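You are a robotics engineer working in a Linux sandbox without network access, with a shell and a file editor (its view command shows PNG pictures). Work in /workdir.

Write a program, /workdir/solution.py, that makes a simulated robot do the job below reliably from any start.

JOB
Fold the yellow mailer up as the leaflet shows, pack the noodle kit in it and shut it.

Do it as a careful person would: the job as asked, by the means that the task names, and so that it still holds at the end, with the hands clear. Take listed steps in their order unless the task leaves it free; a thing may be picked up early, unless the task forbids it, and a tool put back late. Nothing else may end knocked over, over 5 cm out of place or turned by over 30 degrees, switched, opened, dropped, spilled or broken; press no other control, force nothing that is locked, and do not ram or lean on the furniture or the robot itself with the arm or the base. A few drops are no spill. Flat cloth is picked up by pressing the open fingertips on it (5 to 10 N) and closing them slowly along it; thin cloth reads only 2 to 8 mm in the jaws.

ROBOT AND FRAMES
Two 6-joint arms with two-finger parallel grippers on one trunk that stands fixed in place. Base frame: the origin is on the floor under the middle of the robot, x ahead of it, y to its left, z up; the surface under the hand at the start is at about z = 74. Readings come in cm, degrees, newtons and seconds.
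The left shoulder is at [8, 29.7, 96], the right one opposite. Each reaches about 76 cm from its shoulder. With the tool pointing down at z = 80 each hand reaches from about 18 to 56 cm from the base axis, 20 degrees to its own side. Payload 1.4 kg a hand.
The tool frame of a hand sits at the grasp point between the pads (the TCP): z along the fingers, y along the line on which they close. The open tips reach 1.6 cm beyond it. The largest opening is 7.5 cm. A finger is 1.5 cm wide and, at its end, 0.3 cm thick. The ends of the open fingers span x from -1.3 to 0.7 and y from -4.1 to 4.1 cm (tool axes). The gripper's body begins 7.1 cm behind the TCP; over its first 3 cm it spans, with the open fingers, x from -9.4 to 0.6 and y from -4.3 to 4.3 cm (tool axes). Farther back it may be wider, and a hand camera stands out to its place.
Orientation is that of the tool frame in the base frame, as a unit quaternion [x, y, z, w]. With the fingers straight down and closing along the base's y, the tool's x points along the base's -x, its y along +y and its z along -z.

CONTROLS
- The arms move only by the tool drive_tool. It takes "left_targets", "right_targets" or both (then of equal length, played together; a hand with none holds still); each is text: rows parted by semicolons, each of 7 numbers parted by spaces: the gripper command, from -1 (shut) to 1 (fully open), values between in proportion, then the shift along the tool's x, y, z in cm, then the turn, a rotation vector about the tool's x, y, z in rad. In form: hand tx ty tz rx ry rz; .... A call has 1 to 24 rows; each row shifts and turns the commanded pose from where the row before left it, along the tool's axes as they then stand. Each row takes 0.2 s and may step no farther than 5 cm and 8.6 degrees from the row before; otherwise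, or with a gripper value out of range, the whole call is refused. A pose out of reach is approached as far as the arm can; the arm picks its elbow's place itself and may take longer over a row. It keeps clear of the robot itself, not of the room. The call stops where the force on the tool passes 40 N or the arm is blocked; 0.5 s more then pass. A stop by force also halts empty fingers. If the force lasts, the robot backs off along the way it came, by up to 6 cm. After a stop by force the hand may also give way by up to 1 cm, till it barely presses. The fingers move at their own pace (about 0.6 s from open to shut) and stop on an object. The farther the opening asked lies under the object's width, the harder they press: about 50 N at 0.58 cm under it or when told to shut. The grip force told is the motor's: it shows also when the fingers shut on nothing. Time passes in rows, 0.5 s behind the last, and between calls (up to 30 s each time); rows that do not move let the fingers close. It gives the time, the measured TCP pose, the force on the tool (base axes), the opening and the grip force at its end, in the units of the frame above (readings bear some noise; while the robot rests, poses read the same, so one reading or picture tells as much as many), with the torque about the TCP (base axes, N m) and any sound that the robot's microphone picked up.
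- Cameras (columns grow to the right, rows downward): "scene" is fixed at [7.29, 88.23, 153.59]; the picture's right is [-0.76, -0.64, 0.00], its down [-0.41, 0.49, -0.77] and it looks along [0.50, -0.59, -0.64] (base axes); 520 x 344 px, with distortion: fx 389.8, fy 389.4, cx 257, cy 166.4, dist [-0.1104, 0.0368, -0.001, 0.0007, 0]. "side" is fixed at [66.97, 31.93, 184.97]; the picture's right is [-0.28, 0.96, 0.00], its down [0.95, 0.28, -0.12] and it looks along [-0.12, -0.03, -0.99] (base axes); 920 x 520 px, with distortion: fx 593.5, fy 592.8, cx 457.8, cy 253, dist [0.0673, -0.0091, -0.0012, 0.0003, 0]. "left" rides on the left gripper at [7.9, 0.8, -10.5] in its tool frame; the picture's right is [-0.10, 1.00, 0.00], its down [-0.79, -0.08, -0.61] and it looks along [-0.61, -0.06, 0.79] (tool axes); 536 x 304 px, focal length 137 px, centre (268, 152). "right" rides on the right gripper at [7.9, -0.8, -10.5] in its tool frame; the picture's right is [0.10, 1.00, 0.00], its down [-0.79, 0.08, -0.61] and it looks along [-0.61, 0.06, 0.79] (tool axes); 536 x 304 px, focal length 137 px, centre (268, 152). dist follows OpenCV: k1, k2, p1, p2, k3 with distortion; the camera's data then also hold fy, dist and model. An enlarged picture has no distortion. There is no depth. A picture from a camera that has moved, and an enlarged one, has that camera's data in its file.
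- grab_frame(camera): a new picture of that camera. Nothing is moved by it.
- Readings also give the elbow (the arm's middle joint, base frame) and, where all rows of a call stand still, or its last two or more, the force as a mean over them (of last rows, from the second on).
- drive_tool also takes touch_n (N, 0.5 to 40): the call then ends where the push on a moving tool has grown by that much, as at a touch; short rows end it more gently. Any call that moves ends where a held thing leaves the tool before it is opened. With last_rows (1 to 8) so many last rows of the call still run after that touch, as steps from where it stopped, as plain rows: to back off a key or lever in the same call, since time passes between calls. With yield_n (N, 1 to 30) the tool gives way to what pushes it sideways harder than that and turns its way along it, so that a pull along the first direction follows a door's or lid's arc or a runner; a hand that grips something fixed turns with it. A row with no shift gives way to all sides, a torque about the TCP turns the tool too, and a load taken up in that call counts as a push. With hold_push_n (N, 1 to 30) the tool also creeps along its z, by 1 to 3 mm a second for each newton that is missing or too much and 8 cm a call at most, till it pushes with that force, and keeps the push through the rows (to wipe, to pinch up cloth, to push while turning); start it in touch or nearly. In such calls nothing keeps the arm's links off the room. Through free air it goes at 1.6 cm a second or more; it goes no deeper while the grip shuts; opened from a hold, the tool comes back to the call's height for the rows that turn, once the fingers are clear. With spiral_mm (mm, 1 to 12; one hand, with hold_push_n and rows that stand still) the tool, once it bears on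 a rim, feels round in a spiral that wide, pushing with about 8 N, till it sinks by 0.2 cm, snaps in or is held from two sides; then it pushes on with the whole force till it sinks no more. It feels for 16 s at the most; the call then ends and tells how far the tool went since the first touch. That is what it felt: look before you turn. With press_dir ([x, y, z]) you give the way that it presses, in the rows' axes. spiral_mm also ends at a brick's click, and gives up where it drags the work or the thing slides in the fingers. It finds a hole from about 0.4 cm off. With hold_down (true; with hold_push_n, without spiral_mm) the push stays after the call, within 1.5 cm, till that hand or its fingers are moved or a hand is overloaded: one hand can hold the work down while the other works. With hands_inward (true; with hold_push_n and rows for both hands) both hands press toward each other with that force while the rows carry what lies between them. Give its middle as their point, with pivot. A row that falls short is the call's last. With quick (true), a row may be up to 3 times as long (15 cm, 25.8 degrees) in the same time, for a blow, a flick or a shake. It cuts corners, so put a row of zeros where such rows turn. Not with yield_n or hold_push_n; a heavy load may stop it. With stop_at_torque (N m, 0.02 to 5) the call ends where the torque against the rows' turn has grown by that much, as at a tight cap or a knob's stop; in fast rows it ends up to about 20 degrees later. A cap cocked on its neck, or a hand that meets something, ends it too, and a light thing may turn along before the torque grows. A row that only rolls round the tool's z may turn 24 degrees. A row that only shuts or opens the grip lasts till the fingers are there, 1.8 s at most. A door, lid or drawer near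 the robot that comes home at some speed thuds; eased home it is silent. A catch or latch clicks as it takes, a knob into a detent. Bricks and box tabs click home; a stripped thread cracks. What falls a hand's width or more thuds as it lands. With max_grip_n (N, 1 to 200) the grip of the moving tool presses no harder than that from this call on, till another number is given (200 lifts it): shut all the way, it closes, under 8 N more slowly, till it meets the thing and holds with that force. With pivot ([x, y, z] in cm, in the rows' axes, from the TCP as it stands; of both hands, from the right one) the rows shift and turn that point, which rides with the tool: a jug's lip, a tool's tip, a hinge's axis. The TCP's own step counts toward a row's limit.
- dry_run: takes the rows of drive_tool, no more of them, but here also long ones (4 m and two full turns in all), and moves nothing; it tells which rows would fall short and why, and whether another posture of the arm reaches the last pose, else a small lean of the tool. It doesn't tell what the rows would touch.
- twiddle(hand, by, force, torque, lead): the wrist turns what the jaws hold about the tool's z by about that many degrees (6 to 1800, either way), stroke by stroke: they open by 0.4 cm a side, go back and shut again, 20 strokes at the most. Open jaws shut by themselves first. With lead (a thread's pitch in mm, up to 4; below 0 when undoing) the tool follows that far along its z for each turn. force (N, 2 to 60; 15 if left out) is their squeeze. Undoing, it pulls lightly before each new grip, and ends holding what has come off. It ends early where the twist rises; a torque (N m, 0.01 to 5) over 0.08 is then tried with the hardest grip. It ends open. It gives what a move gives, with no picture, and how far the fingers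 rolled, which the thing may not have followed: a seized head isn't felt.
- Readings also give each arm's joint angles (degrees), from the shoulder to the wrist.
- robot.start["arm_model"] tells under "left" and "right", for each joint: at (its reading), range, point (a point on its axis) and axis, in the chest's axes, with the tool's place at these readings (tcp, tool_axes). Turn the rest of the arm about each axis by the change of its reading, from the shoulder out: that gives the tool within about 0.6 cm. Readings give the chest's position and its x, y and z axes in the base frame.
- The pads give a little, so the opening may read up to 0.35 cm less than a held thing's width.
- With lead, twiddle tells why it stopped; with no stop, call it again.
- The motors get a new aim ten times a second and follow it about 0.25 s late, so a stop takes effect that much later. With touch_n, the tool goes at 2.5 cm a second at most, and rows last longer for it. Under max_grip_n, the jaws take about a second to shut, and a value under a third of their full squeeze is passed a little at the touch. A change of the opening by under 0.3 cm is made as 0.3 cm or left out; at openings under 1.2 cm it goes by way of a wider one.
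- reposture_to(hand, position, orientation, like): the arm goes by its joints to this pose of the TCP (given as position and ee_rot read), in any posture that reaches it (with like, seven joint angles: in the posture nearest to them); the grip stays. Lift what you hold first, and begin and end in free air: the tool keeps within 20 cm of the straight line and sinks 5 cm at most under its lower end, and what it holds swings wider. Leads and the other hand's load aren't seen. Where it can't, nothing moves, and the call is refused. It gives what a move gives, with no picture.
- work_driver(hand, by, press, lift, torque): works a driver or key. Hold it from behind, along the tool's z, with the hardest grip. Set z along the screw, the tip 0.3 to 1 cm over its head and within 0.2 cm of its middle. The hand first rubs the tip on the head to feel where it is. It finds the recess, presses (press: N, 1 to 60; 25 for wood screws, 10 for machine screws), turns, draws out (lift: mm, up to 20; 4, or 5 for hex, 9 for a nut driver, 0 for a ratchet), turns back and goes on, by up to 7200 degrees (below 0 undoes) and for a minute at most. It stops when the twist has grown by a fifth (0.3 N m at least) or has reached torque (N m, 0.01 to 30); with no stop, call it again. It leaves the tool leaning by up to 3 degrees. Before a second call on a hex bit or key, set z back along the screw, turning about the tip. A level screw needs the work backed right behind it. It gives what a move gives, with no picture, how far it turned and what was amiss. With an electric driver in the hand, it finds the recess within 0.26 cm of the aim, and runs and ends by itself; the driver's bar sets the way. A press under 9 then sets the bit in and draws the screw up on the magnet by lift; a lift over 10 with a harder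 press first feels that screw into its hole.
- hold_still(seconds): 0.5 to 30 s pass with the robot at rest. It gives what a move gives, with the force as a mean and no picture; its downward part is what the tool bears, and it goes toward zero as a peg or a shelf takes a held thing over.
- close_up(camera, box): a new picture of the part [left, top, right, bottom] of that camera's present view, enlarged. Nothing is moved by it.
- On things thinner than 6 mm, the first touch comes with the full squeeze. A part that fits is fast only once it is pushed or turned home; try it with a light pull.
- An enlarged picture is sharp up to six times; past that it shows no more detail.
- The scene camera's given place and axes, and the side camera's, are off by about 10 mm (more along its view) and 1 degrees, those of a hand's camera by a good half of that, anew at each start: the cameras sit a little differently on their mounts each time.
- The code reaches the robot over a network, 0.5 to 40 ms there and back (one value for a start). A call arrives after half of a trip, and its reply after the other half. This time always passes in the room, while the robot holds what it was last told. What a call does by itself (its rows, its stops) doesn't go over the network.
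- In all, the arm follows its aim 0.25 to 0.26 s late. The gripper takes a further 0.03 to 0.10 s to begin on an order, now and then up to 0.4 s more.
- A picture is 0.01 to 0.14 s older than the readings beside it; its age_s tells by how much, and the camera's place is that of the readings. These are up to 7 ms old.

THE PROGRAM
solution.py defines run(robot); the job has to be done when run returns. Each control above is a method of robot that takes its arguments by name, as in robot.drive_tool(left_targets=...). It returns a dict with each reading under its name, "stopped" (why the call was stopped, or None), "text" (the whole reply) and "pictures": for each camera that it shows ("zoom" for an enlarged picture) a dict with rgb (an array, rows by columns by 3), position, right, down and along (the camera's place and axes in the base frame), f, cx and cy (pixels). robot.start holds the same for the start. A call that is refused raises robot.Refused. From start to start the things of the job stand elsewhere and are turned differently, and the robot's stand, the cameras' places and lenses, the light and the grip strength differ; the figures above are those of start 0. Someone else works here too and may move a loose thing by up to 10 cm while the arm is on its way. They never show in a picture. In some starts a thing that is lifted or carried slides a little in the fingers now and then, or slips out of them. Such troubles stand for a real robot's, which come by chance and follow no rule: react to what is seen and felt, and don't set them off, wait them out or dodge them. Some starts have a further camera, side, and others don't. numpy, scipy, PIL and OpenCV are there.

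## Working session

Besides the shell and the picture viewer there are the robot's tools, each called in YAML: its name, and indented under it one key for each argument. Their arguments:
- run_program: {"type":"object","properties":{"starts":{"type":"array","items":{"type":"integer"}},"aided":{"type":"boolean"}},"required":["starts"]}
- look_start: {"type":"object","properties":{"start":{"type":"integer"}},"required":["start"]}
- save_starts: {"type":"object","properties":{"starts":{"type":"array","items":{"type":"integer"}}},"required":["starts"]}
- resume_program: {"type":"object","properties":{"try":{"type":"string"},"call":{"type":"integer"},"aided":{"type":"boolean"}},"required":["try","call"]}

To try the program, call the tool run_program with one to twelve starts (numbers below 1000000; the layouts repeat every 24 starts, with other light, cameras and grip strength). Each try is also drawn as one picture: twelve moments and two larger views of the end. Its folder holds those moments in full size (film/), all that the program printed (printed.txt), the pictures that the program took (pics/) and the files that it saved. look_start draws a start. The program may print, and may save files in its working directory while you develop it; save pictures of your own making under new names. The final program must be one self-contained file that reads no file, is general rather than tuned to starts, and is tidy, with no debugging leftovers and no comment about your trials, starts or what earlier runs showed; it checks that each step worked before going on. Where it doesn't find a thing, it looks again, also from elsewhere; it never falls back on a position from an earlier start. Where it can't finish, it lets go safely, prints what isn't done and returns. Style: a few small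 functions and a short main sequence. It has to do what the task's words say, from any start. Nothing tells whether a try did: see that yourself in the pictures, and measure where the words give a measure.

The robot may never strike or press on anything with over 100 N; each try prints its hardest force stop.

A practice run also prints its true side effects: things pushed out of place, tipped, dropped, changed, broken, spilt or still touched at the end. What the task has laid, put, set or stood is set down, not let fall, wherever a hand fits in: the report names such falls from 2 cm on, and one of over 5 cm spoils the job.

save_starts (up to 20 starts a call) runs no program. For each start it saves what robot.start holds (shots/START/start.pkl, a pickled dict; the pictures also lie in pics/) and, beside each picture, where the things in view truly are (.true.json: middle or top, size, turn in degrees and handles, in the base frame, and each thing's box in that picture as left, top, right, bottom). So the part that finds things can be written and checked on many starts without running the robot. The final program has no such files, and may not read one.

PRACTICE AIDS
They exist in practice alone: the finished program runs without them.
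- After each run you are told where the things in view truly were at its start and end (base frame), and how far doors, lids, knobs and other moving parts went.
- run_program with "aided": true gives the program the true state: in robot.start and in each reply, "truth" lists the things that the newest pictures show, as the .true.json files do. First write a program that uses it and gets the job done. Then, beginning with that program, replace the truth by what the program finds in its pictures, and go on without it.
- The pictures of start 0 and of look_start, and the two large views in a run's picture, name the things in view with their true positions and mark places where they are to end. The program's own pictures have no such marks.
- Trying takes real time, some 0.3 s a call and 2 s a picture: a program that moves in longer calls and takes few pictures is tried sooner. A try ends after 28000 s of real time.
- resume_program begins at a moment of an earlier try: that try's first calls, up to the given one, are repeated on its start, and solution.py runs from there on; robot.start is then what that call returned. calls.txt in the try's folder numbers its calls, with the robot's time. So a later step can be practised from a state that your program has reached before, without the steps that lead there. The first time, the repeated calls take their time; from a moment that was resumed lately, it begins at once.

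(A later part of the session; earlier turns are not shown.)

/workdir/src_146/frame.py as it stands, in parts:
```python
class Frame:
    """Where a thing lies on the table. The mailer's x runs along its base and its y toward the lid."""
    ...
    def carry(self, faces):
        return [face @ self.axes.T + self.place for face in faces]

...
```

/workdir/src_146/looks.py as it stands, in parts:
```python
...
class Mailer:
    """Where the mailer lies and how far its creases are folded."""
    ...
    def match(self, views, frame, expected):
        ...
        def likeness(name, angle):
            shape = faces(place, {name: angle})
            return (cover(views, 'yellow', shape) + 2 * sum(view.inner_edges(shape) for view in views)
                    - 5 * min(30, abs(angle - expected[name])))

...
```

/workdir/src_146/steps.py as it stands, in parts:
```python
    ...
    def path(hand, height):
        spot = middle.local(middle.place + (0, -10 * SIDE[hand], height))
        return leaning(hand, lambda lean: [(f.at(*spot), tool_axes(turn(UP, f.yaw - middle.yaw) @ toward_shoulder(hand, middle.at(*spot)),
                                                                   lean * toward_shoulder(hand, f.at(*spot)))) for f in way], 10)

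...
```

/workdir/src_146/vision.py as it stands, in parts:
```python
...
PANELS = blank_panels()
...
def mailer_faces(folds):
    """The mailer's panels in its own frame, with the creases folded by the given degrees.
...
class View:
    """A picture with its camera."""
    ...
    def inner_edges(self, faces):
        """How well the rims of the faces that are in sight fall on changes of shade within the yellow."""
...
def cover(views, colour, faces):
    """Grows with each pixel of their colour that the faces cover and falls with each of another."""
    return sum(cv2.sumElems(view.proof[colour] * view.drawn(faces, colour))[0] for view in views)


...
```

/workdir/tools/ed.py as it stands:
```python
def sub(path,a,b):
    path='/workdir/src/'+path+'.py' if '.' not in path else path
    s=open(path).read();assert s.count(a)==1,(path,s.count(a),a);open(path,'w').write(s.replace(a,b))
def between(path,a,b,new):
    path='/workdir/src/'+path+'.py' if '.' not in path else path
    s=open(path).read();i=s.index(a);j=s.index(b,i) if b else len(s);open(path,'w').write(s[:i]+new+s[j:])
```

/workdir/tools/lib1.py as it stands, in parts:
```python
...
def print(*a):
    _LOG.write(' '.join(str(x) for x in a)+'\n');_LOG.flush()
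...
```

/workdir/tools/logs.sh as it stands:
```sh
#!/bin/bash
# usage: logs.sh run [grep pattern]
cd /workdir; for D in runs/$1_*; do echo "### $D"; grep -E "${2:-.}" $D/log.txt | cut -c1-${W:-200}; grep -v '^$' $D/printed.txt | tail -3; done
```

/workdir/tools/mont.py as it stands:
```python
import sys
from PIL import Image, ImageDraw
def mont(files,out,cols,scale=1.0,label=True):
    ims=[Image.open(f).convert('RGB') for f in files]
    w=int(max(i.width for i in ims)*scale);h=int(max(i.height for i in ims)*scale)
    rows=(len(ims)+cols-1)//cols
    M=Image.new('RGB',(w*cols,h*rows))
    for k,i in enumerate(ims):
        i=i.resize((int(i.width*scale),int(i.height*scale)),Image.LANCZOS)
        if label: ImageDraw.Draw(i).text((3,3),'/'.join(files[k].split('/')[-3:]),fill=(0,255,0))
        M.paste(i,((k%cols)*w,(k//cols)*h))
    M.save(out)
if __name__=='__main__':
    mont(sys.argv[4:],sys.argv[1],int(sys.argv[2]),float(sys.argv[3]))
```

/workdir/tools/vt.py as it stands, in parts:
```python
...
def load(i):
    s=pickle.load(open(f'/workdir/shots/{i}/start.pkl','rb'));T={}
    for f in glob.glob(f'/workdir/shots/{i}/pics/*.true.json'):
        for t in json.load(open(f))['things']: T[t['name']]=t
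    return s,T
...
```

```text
truly, parts that move: yellow mailer front wall turns from 90 (shut) to 0 (open) degrees: 0 at the start, 0 to 143.3 on the way, 89.4 at the end; yellow mailer right front ear turns from 90 (shut) to 0 (open) degrees: -0 at the start, -10.8 to 160.8 on the way, 89.9 at the end; yellow mailer right outer wall turns from 90 (shut) to 0 (open) degrees: 0 at the start, 0 to 90.5 on the way, 89.6 at the end; yellow mailer left front ear turns from 90 (shut) to 0 (open) degrees: -0 at the start, -10.8 to 150.4 on the way, 89.6 at the end; yellow mailer right wall top turns from 90 (shut) to 0 (open) degrees: 0 at the start, -1.3 to 103.1 on the way, 86.9 at the end; yellow mailer right inner wall turns from 90 (shut) to 0 (open) degrees: 0 at the start, -1.2 to 108 on the way, 92.4 at the end; yellow mailer left outer wall turns from 90 (shut) to 0 (open) degrees: 0 at the start, 0 to 90.4 on the way, 89.6 at the end; yellow mailer back wall turns from 90 (shut) to 0 (open) degrees: -0 at the start, -0 to 147.6 on the way, 90.4 at the end
The noodle kit is packed and the mailer is shut.

start 43: the program ran to its end; ended at 1180 s after 645 calls; force stops 0; side effects: none; picture: runs/147_start43/film.png
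truly, at the start (base frame, cm): yellow mailer middle [42.7, 20.5, 74.1], turned -60.0 degrees; noodle kit middle [64.4, -8.4, 75.9], turned 161.0 degrees; yellow mailer inside top [43.0, 20.7, 74.2], turned -60.0 degrees; yellow mailer left front ear middle [27.8, 27.4, 74.1], turned to -0.0 degrees (shut 90.0, open 0.0); yellow mailer front wall middle [34.3, 15.8, 74.1], turned to 0.0 degrees (shut 90.0, open 0.0); yellow mailer left outer wall middle [35.9, 32.5, 74.1], turned to 0.0 degrees (shut 90.0, open 0.0); yellow mailer left wall top middle [34.3, 35.4, 74.1], turned to 0.0 degrees (shut 90.0, open 0.0); yellow mailer left inner wall middle [32.6, 38.2, 74.1], turned to 0.0 degrees (shut 90.0, open 0.0); yellow mailer left back ear middle [44.4, 36.8, 74.1], turned to 0.0 degrees (shut 90.0, open 0.0); yellow mailer back wall middle [51.1, 25.3, 74.1], turned to -0.0 degrees (shut 90.0, open 0.0); yellow mailer right front ear middle [40.9, 4.3, 74.1], turned to -0.0 degrees (shut 90.0, open 0.0); yellow mailer right outer wall middle [49.4, 8.6, 74.1], turned to 0.0 degrees (shut 90.0, open 0.0); yellow mailer right wall top middle [51.1, 5.7, 74.1], turned to 0.0 degrees (shut 90.0, open 0.0); yellow mailer right back ear middle [57.5, 13.7, 74.1], turned to 0.0 degrees (shut 90.0, open 0.0); yellow mailer left lid wing middle [53.7, 40.7, 74.1], turned to 0.0 degrees (shut 90.0, open 0.0); yellow mailer lid middle [59.5, 30.1, 74.1], turned to 0.0 degrees (shut 90.0, open 0.0)
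truly, at the end (base frame, cm): yellow mailer middle [43.6, 0.0, 74.1], turned -91.0 degrees; noodle kit middle [43.4, 0.8, 76.1], turned -86.0 degrees; yellow mailer inside top [44.0, 0.0, 74.2], turned -91.0 degrees; yellow mailer left wall top middle [43.7, 10.4, 80.3], turned to 88.7 degrees (shut 90.0, open 0.0); yellow mailer right wall top middle [43.4, -10.3, 80.3], turned to 87.0 degrees (shut 90.0, open 0.0); yellow mailer left outer wall middle [43.7, 10.6, 77.2], turned to 89.6 degrees (shut 90.0, open 0.0); yellow mailer left lid wing middle [43.6, 9.8, 77.7], turned to 89.1 degrees (shut 90.0, open 0.0); yellow mailer right outer wall middle [43.4, -10.6, 77.2], turned to 89.6 degrees (shut 90.0, open 0.0); yellow mailer right lid wing middle [43.3, -9.7, 77.7], turned to 90.8 degrees (shut 90.0, open 0.0); yellow mailer right inner wall middle [43.4, -10.1, 77.3], turned to 92.3 degrees (shut 90.0, open 0.0); yellow mailer lid middle [43.6, 0.0, 80.1], turned to 91.5 degrees (shut 90.0, open 0.0); yellow mailer back wall middle [50.1, 0.0, 77.2], turned to 90.3 degrees (shut 90.0, open 0.0); yellow mailer tuck flap middle [37.2, 0.1, 77.1], turned to 88.1 degrees (shut 90.0, open 0.0); yellow mailer front wall middle [36.9, 0.1, 77.2], turned to 89.4 degrees (shut 90.0, open 0.0)
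truly, parts that move: yellow mailer left front ear turns from 90 (shut) to 0 (open) degrees: -0 at the start, -6 to 151.3 on the way, 89.6 at the end; yellow mailer front wall turns from 90 (shut) to 0 (open) degrees: 0 at the start, 0 to 140.9 on the way, 89.4 at the end; yellow mailer left outer wall turns from 90 (shut) to 0 (open) degrees: 0 at the start, -0.2 to 90.4 on the way, 89.6 at the end; yellow mailer left wall top turns from 90 (shut) to 0 (open) degrees: 0 at the start, -0.1 to 104 on the way, 88.7 at the end; yellow mailer left inner wall turns from 90 (shut) to 0 (open) degrees: 0 at the start, 0 to 111.8 on the way, 90.7 at the end; yellow mailer left back ear turns from 90 (shut) to 0 (open) degrees: 0 at the start, -27.7 to 152.4 on the way, 89.6 at the end; yellow mailer back wall turns from 90 (shut) to 0 (open) degrees: -0 at the start, -0 to 149.3 on the way, 90.3 at the end; yellow mailer right front ear turns from 90 (shut) to 0 (open) degrees: -0 at the start, -6 to 154.9 on the way, 89.8 at the end
The noodle kit is packed and the mailer is shut.
```

```bash
cd /workdir; W=170 tools/logs.sh 147 'trouble|TROUBLE|Traceback|CAUGHT|!#.*(leant|force|thud|blocked)'; sed -n '/== left side/,$p' runs/147_start26/log.txt | grep -v '  f[re]' | cut -c1-190
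```

```text
### runs/147_start16
The noodle kit is packed and the mailer is shut.
### runs/147_start17
#613 CAUGHT: M(44.4 -0.1 -91 0) li=74 tu=101  | l(-23.1 0.1 19.1) lag(-0.0 0.1 -0.1) F(-1 0 1) w7.50 | r(1.2 -6.5 8.8) lag(0.7 -1.6 -1.4) F(1 -1 0) w7.50
  trouble in not folded: lid, tuck a hand got caught
The noodle kit is packed and the mailer is shut.
### runs/147_start26
#604 CAUGHT: M(40.9 0.7 -92 0) Rwi=57 tu=140  | l(-22.1 3.1 19.0) lag(-0.3 0.2 0.0) F(-0 -2 -1) w7.52 | r(1.0 0.8 14.0) lag(0.6 -1.6 -1.7) F(-1 2 5) w3.44
  trouble in not folded: lid, tuck a hand got caught
  !#615 stopped in row 5 (right hand): the force on the tool passed its limit at 46 N (the readings are from after the stop); the commanded pose is now the measured one
  trouble in not folded: lid, tuck a hand met something: stopped in row 5 (right hand): the force on the tool passed its limit at 46 N (the readings are from after the st
  !#623 stopped in row 4 (right hand): the force on the tool passed its limit at 40 N (the readings are from after the stop); the commanded pose is now the measured one
  trouble in not folded: lid, tuck a hand met something: stopped in row 4 (right hand): the force on the tool passed its limit at 40 N (the readings are from after the st
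  trouble in not folded: lid, tuck the jaws did not get the card
TROUBLE not folded: lid, tuck
The job is not finished; not folded: lid, tuck.
### runs/147_start29
  !#519 stopped in row 3 (right hand): the force on the tool changed by as much as was asked; the commanded pose now lies on the row's line, as far along as the tool got
The noodle kit is packed and the mailer is shut.
### runs/147_start31
The noodle kit is packed and the mailer is shut.
### runs/147_start32
  trouble, kit goes back: the noodle kit has slipped
The noodle kit is packed and the mailer is shut.
### runs/147_start33
The noodle kit is packed and the mailer is shut.
### runs/147_start35
The noodle kit is packed and the mailer is shut.
### runs/147_start36
The noodle kit is packed and the mailer is shut.
### runs/147_start37
The noodle kit is packed and the mailer is shut.
### runs/147_start39
The noodle kit is packed and the mailer is shut.
### runs/147_start43
  trouble in not folded: back, front the edge of the blank could not be lifted
  !#243  the right forearm leant on something, up to 7 N
The noodle kit is packed and the mailer is shut.
== left side @444 t=820
#450 LOOK 1.00 (41.5 -0.2 -90) err(-0.3 -0.1 -0.1) ba=84/88 fr=97/90 LFea=95/90 li=5/-0 RBea=86/92? RFea=84/91
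#453 wing held: M(41.8 -0.1 -90 0) ba=91  | r(13.6 6.4 13.4) lag(-0.2 -0.1 0.1) F(-0 1 -0) w0.12
#455 wing back: M(41.8 -0.1 -90 1) Rwi=-16  | r(13.4 7.2 13.5) lag(-0.1 -0.1 0.0) F(-0 -1 0) w0.12
#457 stood: M(41.8 -0.1 -90 0) Rwi=-3  | r(18.0 6.6 17.4) lag(-0.3 0.3 0.3) F(0 -2 -0) w4.04
#465 swept: Rsi=78  | r(12.8 -2.5 8.3) lag(-0.2 0.2 0.3) F(-0 1 -0)
#467 (20, 2.6, 60): Rli=8 Rri=10 Rsi=90  | r(11.0 -2.5 7.3) lag(-0.2 0.2 -0.1) F(2 -0 0) w3.68
#469 (40, 2.8, 58): Rli=13 Rri=23  | r(10.3 -2.5 6.7) lag(-0.2 0.2 -0.3) F(1 -1 3) w4.88
#471 (60, 3.1, 55): Rri=44  | r(9.6 -2.5 5.9) lag(-0.1 0.2 -0.3) F(2 1 2) w5.68
#473 (90, 3.5, 48): Rri=77  | r(8.9 -2.5 4.4) lag(-0.1 0.2 -0.1) F(1 0 0) w5.68
#475 (120, 3.9, 36): Rli=18 Rri=103  | r(9.0 -2.4 3.2) lag(-0.1 0.1 -0.1) F(2 1 1) w4.40
#477 (142, 4.1, 16): Rli=42  | r(9.4 -2.5 2.8) lag(-0.0 0.1 -0.1) F(0 -1 1) w2.92
#479 (158, 4.2, -9): Rli=54  | r(9.8 -2.5 2.7) lag(0.3 0.1 -0.0) F(-1 1 0) w2.52
#481 shut: RBea=90 Rli=108 Rri=72  | r(10.6 -2.5 2.7) lag(0.0 0.1 -0.2) F(-1 1 5) w0.56
#485 eased 0.0:  | r(10.6 -2.5 2.7) lag(-0.0 -0.0 -0.1) F(-3 0 2) w0.60
#487 down 0.3:  | r(10.6 -2.5 2.6) lag(-0.0 0.0 -0.3) F(-2 -1 8) w0.60
#489 down 0.6:  | r(10.6 -2.5 2.5) lag(-0.1 0.0 -0.5) F(-2 -1 14) w0.60
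#491 down 0.8:  | r(10.7 -2.5 2.5) lag(-0.1 0.1 -0.6) F(-1 -0 17) w0.60
#493 down 1.0:  | r(10.6 -2.5 2.4) lag(-0.1 0.0 -0.8) F(-2 -4 24) w0.68
  !#494  heard: click, click
#495 down 1.1: Rli=92 Rri=88  | r(10.6 -2.5 2.0) lag(0.1 0.1 -0.4) F(0 -1 11) w0.64
#502 LOOK 1.05 (41.7 0.0 -90) err(-0.2 0.0 0.2) ba=87/91 fr=94/90? LBea=84/90? LFea=95/90? Lri=91/87 li=5/-0 RBea=86/90 Rli=90/92 Rri=89/88 Rsi=86/90 Rwi=0/-3
== right side @502 t=890
#506 KIT [ 66.7 -24.8  75.9] 5 fit [ 0.   1.1  0.   0.  -6.7] score 2585/3139 err [0.1 0.  0. ] 0 tilt 0
#510 kit gripped:  | r(24.9 24.5 1.0) lag(-0.2 0.2 0.3) F(0 0 1) w5.64
#513 LOOK 1.01 (41.6 0.0 -90) err(-0.3 0.0 -0.4) ba=87/91 LBea=83/90? LFea=95/90? li=6/-0 RBea=85/90? Rsi=84/90
#515 KIT [ 40.4 -23.9  83.4] -90 fit [-0.8  0.  -0.1  1.8  0. ] score 2203/2480 err [ 0.1  0.2 -0.4] 1 tilt 9
#517 LOOK 0.98 (41.6 0.0 -90) err(-0.3 0.0 -0.4) ba=87/91 LBea=82/90? LFea=95/90? li=6/-0 RBea=85/90? Rsi=82/90
#519 KIT [40.6  0.  84.3] -90 fit [-0.9  0.  -0.1  1.6  0. ] score 2260/2381 err [ 0.1  0.6 -0.3] 1 tilt 9
#521 LOOK 0.87 (41.7 0.1 -90) err(-0.2 0.1 -0.4) LBea=82/90? LFea=95/90? li=5/-0 RBea=85/90?
#523 KIT [40.6 -0.1 84.3] -90 fit [-0.9  0.  -0.1  1.5  0. ] score 2238/2395 err [ 0.1  0.5 -0.3] 1 tilt 9
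#525 kit over:  | r(0.9 -1.4 3.0) lag(-0.5 0.6 -0.1) F(-1 2 -2) w5.60
kit [40.5, -0.6, 77.7] -92.00 9 seen local [ 0.6 -1.4  0. ] -2.00
#527 KIT [40.5  0.6 77.3] -91 fit [-1.5  0.  -0.3  1.1  0. ] score 1863/2001 err [ 0.   1.2 -0.4] 1 tilt 9
#530 kit in: M(40.7 -0.3 -93 0) fr=89  | r(0.6 0.2 12.2) lag(-0.6 0.3 0.1) F(-1 -1 -0) w7.52
kit [40.4, -0.6, 76.1] -94.00 0 seen local [ 0.32 -0.28  0.  ] -1.00
#535 LOOK 1.03 (40.6 -0.3 -93) err(-0.1 0.0 -0.3) LBea=82/90? LFea=95/90 li=4/-0 RBea=85/90? Rsi=83/90
#537 KIT [40.7 -0.2 75.7] -94 fit [-0.2  0.6 -0.2  4.  -0.2] score 2523/2700 err [ 0.3  0.4 -0.4] 0 tilt 0
== pack @538 t=948
#541 wings pinched: M(40.5 -0.2 -94 0) Lwi=1 Rwi=-0  | l(-13.2 6.7 13.6) lag(-0.1 -0.2 -0.1) F(-0 -0 0) w0.12 | r(13.7 6.6 13.4) lag(-0.5 0.3 0.1) F(-0 -1 -0) w0.12
#544 wings in: M(40.8 -0.6 -93 0) Lwi=99 Rwi=99 ba=90  | l(-9.3 3.4 13.6) lag(-0.2 -0.4 -0.4) F(-1 -2 1) w0.12 | r(9.4 2.8 13.4) lag(-0.5 0.1 -0.2) F(0 -1 1) w0.16
#549 LOOK 1.07 (40.4 -0.6 -92) err(-0.1 0.1 -0.2) fr=93/89 LBea=82/90? LFea=95/90? Lwi=60/55 RBea=84/90? Rsi=82/90 Rwi=51/55
== wings @549 t=972
#555 LOOK 1.11 (41.4 0.0 -90) err(-0.3 0.1 1.0) fr=94/90 LBea=82/90? LFea=95/90? Lwi=60/55 RBea=83/90? Rsi=83/90
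#559 pressed: M(42.4 0.9 -85 0) Lwi=55 Rwi=101 ba=91 li=7  | r(9.7 4.2 12.6) lag(-2.0 -0.2 0.8) F(6 0 0) w2.16
#565 LOOK 1.04 (42.1 0.9 -87) err(-0.2 0.1 -0.7) fr=94/89 LBea=82/90? LFea=95/90? Lri=92/87 Lwi=60/55 RBea=83/90? Rsi=83/90 Rwi=90/59
== right wing @565 t=1008
#571 LOOK 0.95 (41.3 0.3 -91) err(-0.3 0.3 -2.0) LBea=82/90? LFea=95/90? Lri=91/87 Lwi=62/55 RBea=84/90? Rsi=84/90 Rwi=90/59
#575 pressed: M(42.0 -0.3 -92 0) Lwi=151 Rwi=59 li=0 tu=-4  | l(-7.4 5.5 13.4) lag(0.2 -0.7 -0.0) F(-3 2 2) w1.84
#581 LOOK 1.06 (41.8 -0.2 -92) err(-0.2 0.1 0.3) LBea=83/90? LFea=95/90? Lri=92/87 Lwi=91/90 RBea=84/90? Rsi=83/90 Rwi=89/59
== left wing @581 t=1046
#585 tuck pinched: M(42.6 -0.3 -92 0) Lwi=90 li=4 tu=9  | r(0.9 5.2 20.6) lag(-1.0 0.6 -0.1) F(1 -1 0) w0.12
#588 tuck over: M(42.7 0.4 -94 5) ba=87 li=-8 tu=105  | r(1.0 9.3 18.7) lag(-0.7 0.1 -2.0) F(1 -1 5) w0.16
#593 LOOK 1.00 (42.3 0.4 -93) err(-0.1 0.1 0.0) fr=94/90 LBea=83/90? LFea=95/90? Lri=91/87 RBea=84/90? Rsi=83/90 Rwi=89/59 tu=68/61
== tuck @593 t=1079
#596 [ 3. 68.  2.]: M(42.5 0.3 -93 0) ba=91 li=2 tu=64  | r(1.5 4.9 21.2) lag(-0.9 0.5 -0.3) F(1 -2 -1) w4.76
#598 [  3. 100.   1.]: li=4 tu=98  | r(1.4 4.3 18.9) lag(-0.8 0.6 -0.2) F(-0 2 2) w4.32
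#600 [ 15. 112.]: li=13 tu=109  | r(1.1 2.1 17.4) lag(-0.6 0.3 -0.4) F(0 2 2) w3.44
#602 [ 30 120]: Rli=84 Rri=96 li=24 tu=124  | r(1.0 0.8 15.3) lag(-0.2 -0.4 -0.7) F(0 1 4) w3.44
#604 CAUGHT: M(40.9 0.7 -92 0) Rwi=57 tu=140  | l(-22.1 3.1 19.0) lag(-0.3 0.2 0.0) F(-0 -2 -1) w7.52 | r(1.0 0.8 14.0) lag(0.6 -1.6 -1.7) F(-1 2 5) w3.44
  trouble in not folded: lid, tuck a hand got caught
#609 LOOK 0.39 (47.0 -23.7 -78) err(4.7 -0.7 30.0) fr=95/90 LBea=83/90? LFea=94/90? Lri=91/87 li=25/-14 RBea=84/90? Rli=90/84 Rri=86/97 Rsi=83/90 Rwi=89/57 tu=47/121
#609 LOOK 0.40 (48.2 -25.8 72) err(5.9 -2.8 179.8) LBea=83/90? LFea=95/90? Lri=91/87 li=20/-14 RBea=84/90? Rli=90/84 Rri=86/97 Rsi=82/90 Rwi=89/57 tu=71/121
#613 LOOK 0.84 (42.5 -23.2 -108) err(0.2 -0.2 -0.1) ba=81/89 fr=95/90 LBea=83/90? LFea=94/90? Lri=92/87 li=5/-12 RBea=84/90? Rli=90/84 Rri=86/96 Rsi=83/90 Rwi=88/57 tu=70/72
  !#615 stopped in row 5 (right hand): the force on the tool passed its limit at 46 N (the readings are from after the stop); the commanded pose is now the measured one
  trouble in not folded: lid, tuck a hand met something: stopped in row 5 (right hand): the force on the tool passed its limit at 46 N (the readings are from after the stop); the commanded p
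#621 LOOK 0.86 (42.8 -23.3 -106) err(-0.0 -0.4 -0.1) ba=83/89 fr=95/90 LBea=82/90? LFea=95/90? li=0/-12 RBea=83/90? Rli=90/84 Rri=86/96 Rsi=83/90 Rwi=88/57 tu=116/116
  !#623 stopped in row 4 (right hand): the force on the tool passed its limit at 40 N (the readings are from after the stop); the commanded pose is now the measured one
  trouble in not folded: lid, tuck a hand met something: stopped in row 4 (right hand): the force on the tool passed its limit at 40 N (the readings are from after the stop); the commanded p
#628 LOOK 0.87 (43.4 -23.1 -103) err(0.0 -0.2 -0.4) ba=84/89 fr=94/90 LBea=82/90? LFea=95/90? li=0/-11 RBea=83/90? Rli=90/84 Rri=86/96 Rsi=82/90 Rwi=89/57
  trouble in not folded: lid, tuck the jaws did not get the card
#635 LOOK 0.82 (43.5 -23.3 -103) err(0.1 -0.4 -0.4) ba=85/89 LBea=81/90? LFea=95/90? li=0/-11 RBea=83/90? Rli=90/84 Rri=85/96 Rsi=81/90 Rwi=89/57 tu=60/115
TROUBLE not folded: lid, tuck
```

View /workdir/runs/147_start26/film.png

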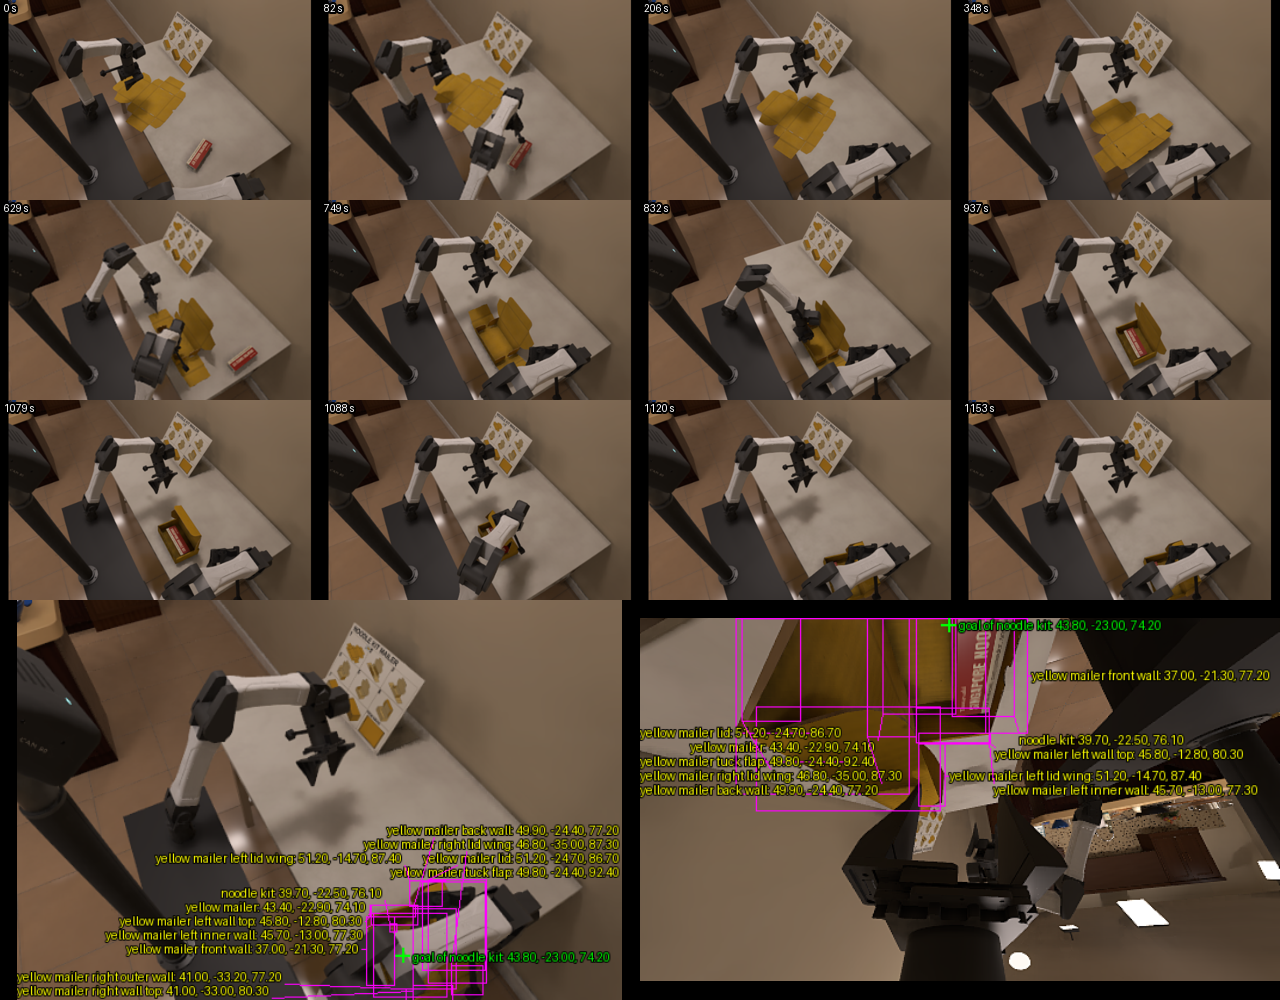

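```bash
cd /workdir; sed -n '600,616p' runs/147_start26/calls.txt | cut -c1-260; ls runs/147_start26/pics | tail -30 | grep png | tr '\n' ' '; grep -h ' pressed' runs/14[567]*/log.txt | sed 's/.*|//' | sort | awk '{printf "%s; ", $0} NR%3==0{print ""}'
```

```text
600 1087.1 s grab_frame
601 1088.5 s drive_tool
602 1088.5 s grab_frame
603 1089.8 s drive_tool
604 1089.8 s grab_frame
605 1091.9 s drive_tool
606 1094.6 s drive_tool
607 1094.6 s grab_frame
608 1094.7 s grab_frame
609 1094.7 s grab_frame
610 1102.1 s drive_tool
611 1102.1 s grab_frame
612 1102.1 s grab_frame
613 1102.1 s grab_frame
614 1108.8 s drive_tool
615 1110.5 s drive_tool
616 1112.4 s drive_tool
646_scene.png 647_left.png 648_right.png 650_scene.png 651_left.png 652_right.png 658_scene.png 659_left.png 660_right.png 665_scene.png 666_left.png 667_right.png 672_scene.png 673_left.png 674_right.png  l(-6.4 5.6 13.9) lag(-0.1 0.2 -0.5) F(-2 -0 1) w2.13;  l(-6.5 5.6 13.9) lag(-0.0 0.2 -0.5) F(-2 0 3) w1.98;  l(-6.6 5.6 13.8) lag(-0.1 0.2 -0.4) F(-2 -1 2) w1.98; 
 l(-6.8 5.7 13.6) lag(0.2 0.0 -0.2) F(-2 -1 1) w2.01;  l(-7.0 5.6 13.5) lag(0.1 -0.3 -0.1) F(-3 -0 0) w2.04;  l(-7.0 5.6 13.5) lag(0.3 -0.4 -0.1) F(-2 -1 1) w2.10; 
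 l(-7.0 5.9 13.5) lag(0.5 -0.2 -0.1) F(-2 -0 1) w2.03;  l(-7.0 6.1 13.3) lag(0.3 -0.6 0.1) F(-1 -1 1) w1.90;  l(-7.1 5.6 13.5) lag(0.1 -0.9 -0.1) F(-5 -0 1) w1.82; 
 l(-7.1 5.8 13.3) lag(0.3 -0.5 0.1) F(-4 1 2) w1.82;  l(-7.1 5.8 13.5) lag(0.2 -0.4 -0.1) F(-4 -1 0) w1.90;  l(-7.1 6.0 13.5) lag(0.2 -0.4 -0.1) F(-2 -0 2) w1.86; 
 l(-7.2 5.4 13.3) lag(0.4 -0.2 0.1) F(-3 0 0) w1.84;  l(-7.2 5.5 13.4) lag(0.2 0.1 0.0) F(-1 -2 -0) w1.93;  l(-7.2 5.5 13.4) lag(0.3 -0.4 -0.0) F(-2 -1 0) w2.03; 
 l(-7.2 5.5 13.4) lag(0.3 -0.6 -0.0) F(-3 1 2) w2.02;  l(-7.2 5.9 13.4) lag(0.3 -0.5 -0.0) F(-3 -0 2) w1.86;  l(-7.3 5.4 13.3) lag(0.2 -0.4 0.1) F(-4 0 0) w1.99; 
 l(-7.3 5.5 13.3) lag(0.4 -0.5 0.1) F(-4 2 1) w1.85;  l(-7.3 5.5 13.4) lag(0.6 -0.7 0.0) F(-3 -1 0) w1.89;  l(-7.3 5.6 13.3) lag(0.4 -0.7 0.1) F(-3 1 -1) w1.86; 
 l(-7.3 5.6 13.4) lag(0.5 -0.5 0.0) F(-3 0 0) w1.83;  l(-7.4 5.3 13.3) lag(0.4 -0.1 0.1) F(-2 -0 0) w1.91;  l(-7.4 5.5 12.9) lag(0.6 -0.4 0.5) F(-3 2 1) w1.94; 
 l(-7.4 5.5 13.4) lag(0.2 -0.7 -0.0) F(-3 2 2) w1.84;  l(-7.4 5.6 13.2) lag(0.3 -0.6 0.2) F(-3 0 0) w1.85;  l(-7.4 5.6 13.4) lag(0.4 -0.4 0.0) F(-3 0 -0) w1.83; 
 l(-7.5 5.2 13.2) lag(0.4 -0.3 0.2) F(-3 0 0) w1.96;  l(-7.5 5.4 13.2) lag(0.6 -0.6 0.2) F(-4 -0 1) w1.86;  l(-7.5 5.6 13.2) lag(0.5 -0.8 0.2) F(-4 -0 1) w1.84; 
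 l(-7.6 5.5 13.3) lag(0.5 -0.6 0.1) F(-3 -0 1) w2.05;  l(-8.0 4.8 13.7) lag(0.2 -0.2 -0.3) F(-2 1 2) w1.92;  r(6.2 6.2 14.6) lag(0.2 -0.6 -1.2) F(-0 -1 -0) w2.04; 
 r(6.7 5.7 13.7) lag(-0.1 -0.1 -0.3) F(1 -2 -1) w2.01;  r(6.8 5.8 13.6) lag(-0.4 0.1 -0.2) F(2 -0 1) w2.01;  r(6.8 5.9 13.4) lag(-0.3 -0.2 0.0) F(3 -1 1) w2.01; 
 r(6.8 5.9 13.4) lag(0.1 -0.6 0.0) F(4 -1 -0) w1.86;  r(6.8 6.1 13.4) lag(-0.2 -0.6 -0.0) F(2 -1 1) w1.89;  r(6.9 5.4 13.4) lag(-0.3 -0.2 -0.0) F(2 1 2) w1.99; 
 r(6.9 5.4 13.5) lag(-0.3 0.0 -0.1) F(2 -1 1) w2.04;  r(6.9 5.5 13.3) lag(-0.3 -0.3 0.1) F(3 -1 1) w1.97;  r(6.9 5.6 13.5) lag(-0.3 0.1 -0.1) F(2 -1 2) w2.08; 
 r(6.9 5.7 13.6) lag(-0.2 -0.5 -0.2) F(4 0 2) w2.00;  r(7.0 5.1 13.4) lag(-0.5 0.3 -0.0) F(2 0 1) w1.90;  r(7.0 5.5 13.3) lag(-0.2 -0.2 0.1) F(3 -1 1) w2.02; 
 r(7.0 5.6 13.3) lag(-0.2 -0.4 0.1) F(4 1 2) w1.85;  r(7.0 5.6 13.4) lag(-0.3 -0.2 0.0) F(1 -2 0) w1.89;  r(7.0 5.6 13.5) lag(-0.5 0.0 -0.1) F(1 -0 -0) w1.85; 
 r(7.0 5.7 13.4) lag(0.1 -0.8 0.0) F(3 -1 0) w1.87;  r(7.1 5.5 13.3) lag(-0.4 -0.5 0.1) F(3 2 -0) w1.86;  r(7.1 5.5 13.4) lag(-0.3 -0.0 -0.0) F(3 -1 2) w2.11; 
 r(7.1 5.6 13.3) lag(-0.6 -0.1 0.1) F(2 0 -0) w1.91;  r(7.1 5.6 13.4) lag(-0.4 -0.2 0.0) F(3 -1 1) w1.98;  r(7.1 5.7 13.2) lag(-0.5 -0.3 0.2) F(3 -0 1) w1.85; 
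 r(7.1 5.9 13.3) lag(-0.7 -0.2 0.1) F(1 -1 -0) w2.09;  r(7.2 5.0 13.3) lag(-0.3 -0.4 0.1) F(2 1 2) w1.90;  r(7.2 5.5 13.1) lag(-0.5 -0.3 0.3) F(2 0 -0) w1.97; 
 r(7.2 5.7 13.2) lag(-0.6 -0.1 0.2) F(2 -1 0) w1.92;  r(7.2 5.7 13.5) lag(-0.3 -0.4 -0.1) F(1 -2 0) w1.86;  r(7.2 5.8 13.4) lag(-0.6 -0.3 -0.0) F(1 -2 1) w1.82; 
 r(9.7 4.2 12.6) lag(-2.0 -0.2 0.8) F(6 0 0) w2.16; 
```

```bash
cd /workdir; cat tools/pics.py; python3 tools/pics.py 147_start26 3 1 559 563 564 565 604 607 608 609 613
```

```text
import sys,os
sys.path.insert(0,'/workdir/tools')
from mont import mont
run=sys.argv[1];d='/workdir/runs/'+run;calls=[l.split() for l in open(d+'/calls.txt') if l[0].isdigit()]
pics=sorted([p for p in os.listdir(d+'/pics') if p.endswith('.png') and not p.startswith('000')],key=lambda p:int(p.split('_')[0]))
grabs=[int(c[0]) for c in calls if 'grab_frame' in c][-len(pics):];off=int(calls[0][0])-1
at=dict(zip(grabs,pics));want=[int(a) for a in sys.argv[4:]]
print({w:at.get(w) for w in want})
mont([d+'/pics/'+at[w] for w in want if w in at],'/workdir/v/a.png',int(sys.argv[2]),float(sys.argv[3]))
{559: '598_right.png', 563: '602_scene.png', 564: '603_left.png', 565: '604_right.png', 604: '643_right.png', 607: '646_scene.png', 608: '647_left.png', 609: '648_right.png', 613: '652_right.png'}
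```

View /workdir/v/a.png

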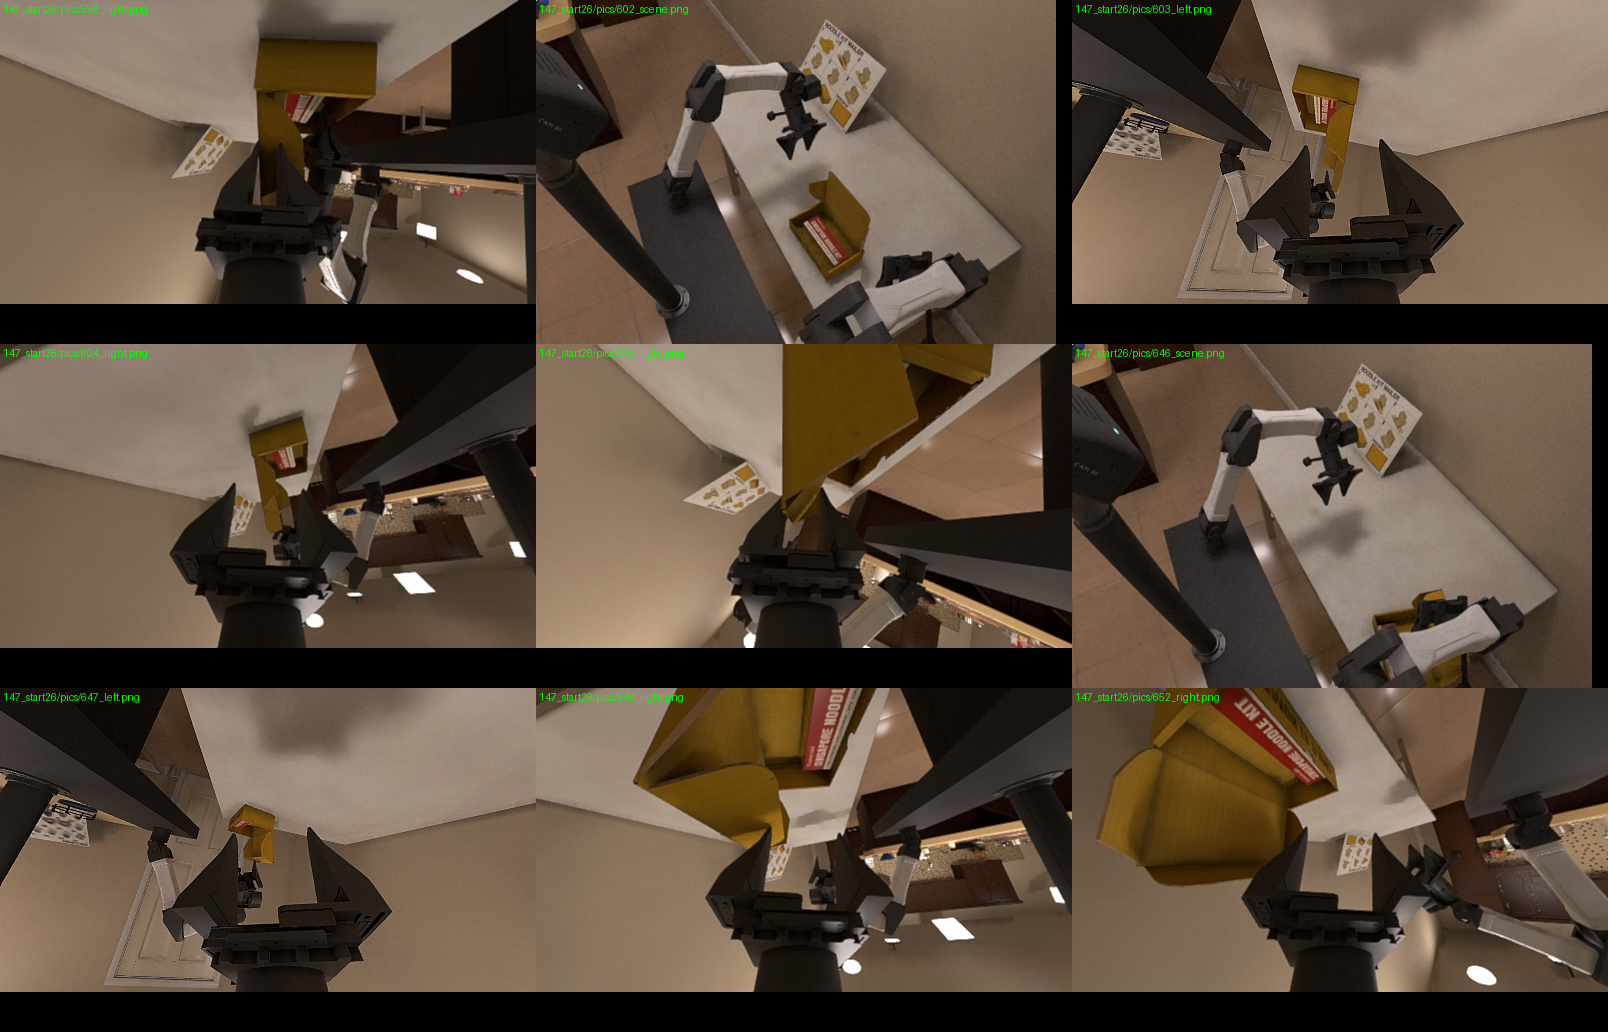

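```bash
cd /workdir; cat > /tmp/t8.py <<'EOF'
import sys,glob,pickle
src=''.join(open(f'/workdir/src/{n}.py').read() for n in('motion','frame','vision','looks'))
exec('\n'.join(l for l in src.split('\n') if '#dev' not in l))
from multiprocessing import Pool
def one(p):
    d=pickle.load(open(p,'rb'));ex=d['expected']
    if not any('wing' in k for k in ex): return
    views=[View(n,pic,r,d['errors'][n]) for n,pic,r in d['views']]
    folds={k:v[0] for k,v in d['now'].items() if k in PANELS};out=p[14:].ljust(28)
    for name in('right wing','left wing'):
        sc={}
        for a in range(40,106,5):
            sh=Frame(*d['true']).carry(mailer_faces({**folds,name:a}))
            sc[a]=np.array([[cover([v],'yellow',sh),2*v.inner_edges(sh)] for v in views])
        out+=' | %s true %3d best %3d d(55-90) %s'%(name[0],folds[name],max(sc,key=lambda a:sc[a].sum()),str((sc[55]-sc[90]).sum(1).round().astype(int)).ljust(16))
    return out
for o in Pool(6).map(one,sorted(glob.glob('/workdir/runs/147_*/look*.pkl'))):
    if o: print(o)
EOF
nproc; python3 /tmp/t8.py
```

```text
2
147_start16/look545.pkl      | r true  55 best  60 d(55-90) [10 31 78]       | l true  54 best  55 d(55-90) [  9 129  24]   
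147_start16/look561.pkl      | r true  90 best  85 d(55-90) [ -63  -57 -141] | l true  54 best  60 d(55-90) [19 84  5]      
147_start16/look577.pkl      | r true  90 best  85 d(55-90) [ -60  -34 -141] | l true  89 best  90 d(55-90) [   5 -162  -31]
147_start17/look547.pkl      | r true  56 best  55 d(55-90) [ 31  32 140]    | l true  53 best  55 d(55-90) [ -1 138  41]   
147_start17/look563.pkl      | r true  93 best  90 d(55-90) [ -42  -51 -182] | l true  53 best  55 d(55-90) [ -3 133  28]   
147_start17/look579.pkl      | r true  92 best  95 d(55-90) [ -48  -22 -167] | l true  89 best  95 d(55-90) [ -24 -144  -35]
147_start26/look549.pkl      | r true  55 best  55 d(55-90) [ -8  31 104]    | l true  55 best  60 d(55-90) [ 73 102  15]   
147_start26/look565.pkl      | r true  59 best  60 d(55-90) [-8 17 82]       | l true  54 best  60 d(55-90) [ 89 110  30]   
147_start26/look581.pkl      | r true  59 best  55 d(55-90) [  4  20 110]    | l true  89 best  95 d(55-90) [-105 -150  -36]
147_start29/look540.pkl      | r true  55 best  55 d(55-90) [  0  29 106]    | l true  55 best  55 d(55-90) [ 65 123  25]   
147_start29/look556.pkl      | r true  87 best  75 d(55-90) [ -3 -55 -66]    | l true  54 best  55 d(55-90) [ 64 112  17]   
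147_start29/look572.pkl      | r true  87 best  75 d(55-90) [ -2  -8 -97]    | l true  89 best  90 d(55-90) [ -43 -186  -17]
147_start31/look549.pkl      | r true  58 best  55 d(55-90) [-26  34 122]    | l true  52 best  55 d(55-90) [ 11 124  31]   
147_start31/look565.pkl      | r true  89 best  75 d(55-90) [-43 -34 -78]    | l true  52 best  55 d(55-90) [ 24 111  14]   
147_start31/look581.pkl      | r true  89 best 100 d(55-90) [ -44  -13 -136] | l true  87 best  85 d(55-90) [ -53 -156  -41]
147_start32/look591.pkl      | r true  55 best  55 d(55-90) [-32  20 111]    | l true  55 best  60 d(55-90) [134   9  35]   
147_start32/look607.pkl      | r true  89 best  90 d(55-90) [-83 -56 -77]    | l true  55 best  60 d(55-90) [162  52  13]   
147_start32/look623.pkl      | r true  88 best  90 d(55-90) [ -80  -39 -143] | l true  89 best  90 d(55-90) [ -96 -181  -11]
147_start33/look545.pkl      | r true  55 best  50 d(55-90) [47 34 99]       | l true  54 best  55 d(55-90) [  0 138   1]   
147_start33/look561.pkl      | r true  89 best 100 d(55-90) [-58 -64 -85]    | l true  54 best  55 d(55-90) [  0 136   4]   
147_start33/look577.pkl      | r true  89 best  95 d(55-90) [ -60  -49 -125] | l true  90 best  85 d(55-90) [   0 -153  -27]
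147_start35/look613.pkl      | r true  56 best  60 d(55-90) [ 8 11 81]       | l true  54 best  55 d(55-90) [ 97 111  17]   
147_start35/look629.pkl      | r true  89 best  85 d(55-90) [ -25  -64 -122] | l true  54 best  55 d(55-90) [ 88 128  19]   
147_start35/look645.pkl      | r true  89 best  85 d(55-90) [ -20  -27 -159] | l true  86 best  85 d(55-90) [ -70 -146  -44]
147_start36/look527.pkl      | r true  54 best  55 d(55-90) [-18   5 123]    | l true  55 best  60 d(55-90) [26 92 34]      
147_start36/look543.pkl      | r true  88 best  80 d(55-90) [-17 -68 -94]    | l true  55 best  60 d(55-90) [16 79 24]      
147_start36/look559.pkl      | r true  88 best  80 d(55-90) [ -19  -44 -124] | l true  83 best  85 d(55-90) [ -79 -165  -31]
147_start37/look511.pkl      | r true  55 best  60 d(55-90) [ 2 15 65]       | l true  55 best  60 d(55-90) [83 66 22]      
147_start37/look527.pkl      | r true  84 best  75 d(55-90) [ -9 -53 -71]    | l true  55 best  60 d(55-90) [65 34 15]      
147_start37/look543.pkl      | r true  84 best  85 d(55-90) [  -4  -45 -108] | l true  87 best  90 d(55-90) [-156 -154  -41]
147_start39/look558.pkl      | r true  56 best  55 d(55-90) [-11  24 117]    | l true  54 best  55 d(55-90) [245 123  37]   
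147_start39/look574.pkl      | r true  89 best  90 d(55-90) [-119  -70  -94] | l true  53 best  55 d(55-90) [224 134  17]   
147_start39/look590.pkl      | r true  89 best  90 d(55-90) [-93 -22 -79]    | l true  88 best  85 d(55-90) [-118 -154  -40]
147_start43/look557.pkl      | r true  56 best  50 d(55-90) [ 72  33 110]    | l true  53 best  55 d(55-90) [-17 108  28]   
147_start43/look573.pkl      | r true  90 best  70 d(55-90) [-43 -21 -62]    | l true  53 best  60 d(55-90) [-29  98  22]   
147_start43/look589.pkl      | r true  90 best  95 d(55-90) [ -51  -21 -134] | l true  87 best  85 d(55-90) [-122 -157  -32]
```

```bash
cd /workdir; cat > /tmp/e.py <<'EOF'
import sys;sys.path.insert(0,'/workdir/tools')
from ed import *
sub('looks',"- 5 * min(30, abs(angle - expected[name])))","- (1 if 'wing' in name else 5) * min(30, abs(angle - expected[name])))")
EOF
python3 /tmp/e.py; cat > /tmp/t9.py <<'EOF'
import sys,glob,pickle
src=''.join(open(f'/workdir/src/{n}.py').read() for n in('motion','frame','vision','looks'))
exec('\n'.join(l for l in src.split('\n') if '#dev' not in l))
from multiprocessing import Pool
def one(p):
    d=pickle.load(open(p,'rb'));ex=d['expected']
    if not any('wing' in k for k in ex): return
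    views=[View(n,pic,r,d['errors'][n]) for n,pic,r in d['views']]
    m=Mailer(None,Frame(*d['frame']));m.folds=d['folds'];ex={k:(80 if v>80 else v) for k,v in ex.items()}
    m.match(views,m.frame,ex)
    return ' '.join('%s %d/%d'%(k[0],m.folds[k],d['now'][k][0]) for k in ex)
print('; '.join(o for o in Pool(2).map(one,sorted(glob.glob('/workdir/runs/14[67]_*/look*.pkl'))) if o))
EOF
time python3 /tmp/t9.py
```

```text
l 57/55 r 54/55; r 80/90; l 90/89; l 58/55 r 59/56; r 80/91; l 90/89; l 58/56 r 54/54; r 79/88; l 86/89; l 54/55 r 48/55; r 74/90; l 84/88; l 52/55 r 56/55; r 90/88; l 90/87; l 54/56 r 53/54; r 80/87; l 84/90; l 54/55 r 58/55; r 85/88; l 84/89; l 53/52 r 59/57; r 89/91; l 43/41; l 40/41; l 40/41; l 41/41; l 58/56 r 53/54; r 89/89; l 90/89; l 54/56 r 57/55; r 95/91; l 90/89; l 58/54 r 54/55; r 80/90; l 90/89; l 53/53 r 58/56; r 94/93; l 89/89; l 60/55 r 53/55; r 59/59; l 93/89; l 57/55 r 55/55; r 80/87; l 89/89; l 58/52 r 58/58; r 79/89; l 89/87; l 54/55 r 57/55; r 89/89; l 90/89; l 58/54 r 55/55; r 94/89; l 85/90; l 54/54 r 58/56; r 85/89; l 85/86; l 57/55 r 55/54; r 80/88; l 90/83; l 58/55 r 55/55; r 75/84; l 90/87; l 53/54 r 59/56; r 89/89; l 87/88; l 52/53 r 57/56; r 70/90; l 84/87
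real	1m17.926s
user	2m27.943s
sys	0m0.556s
```

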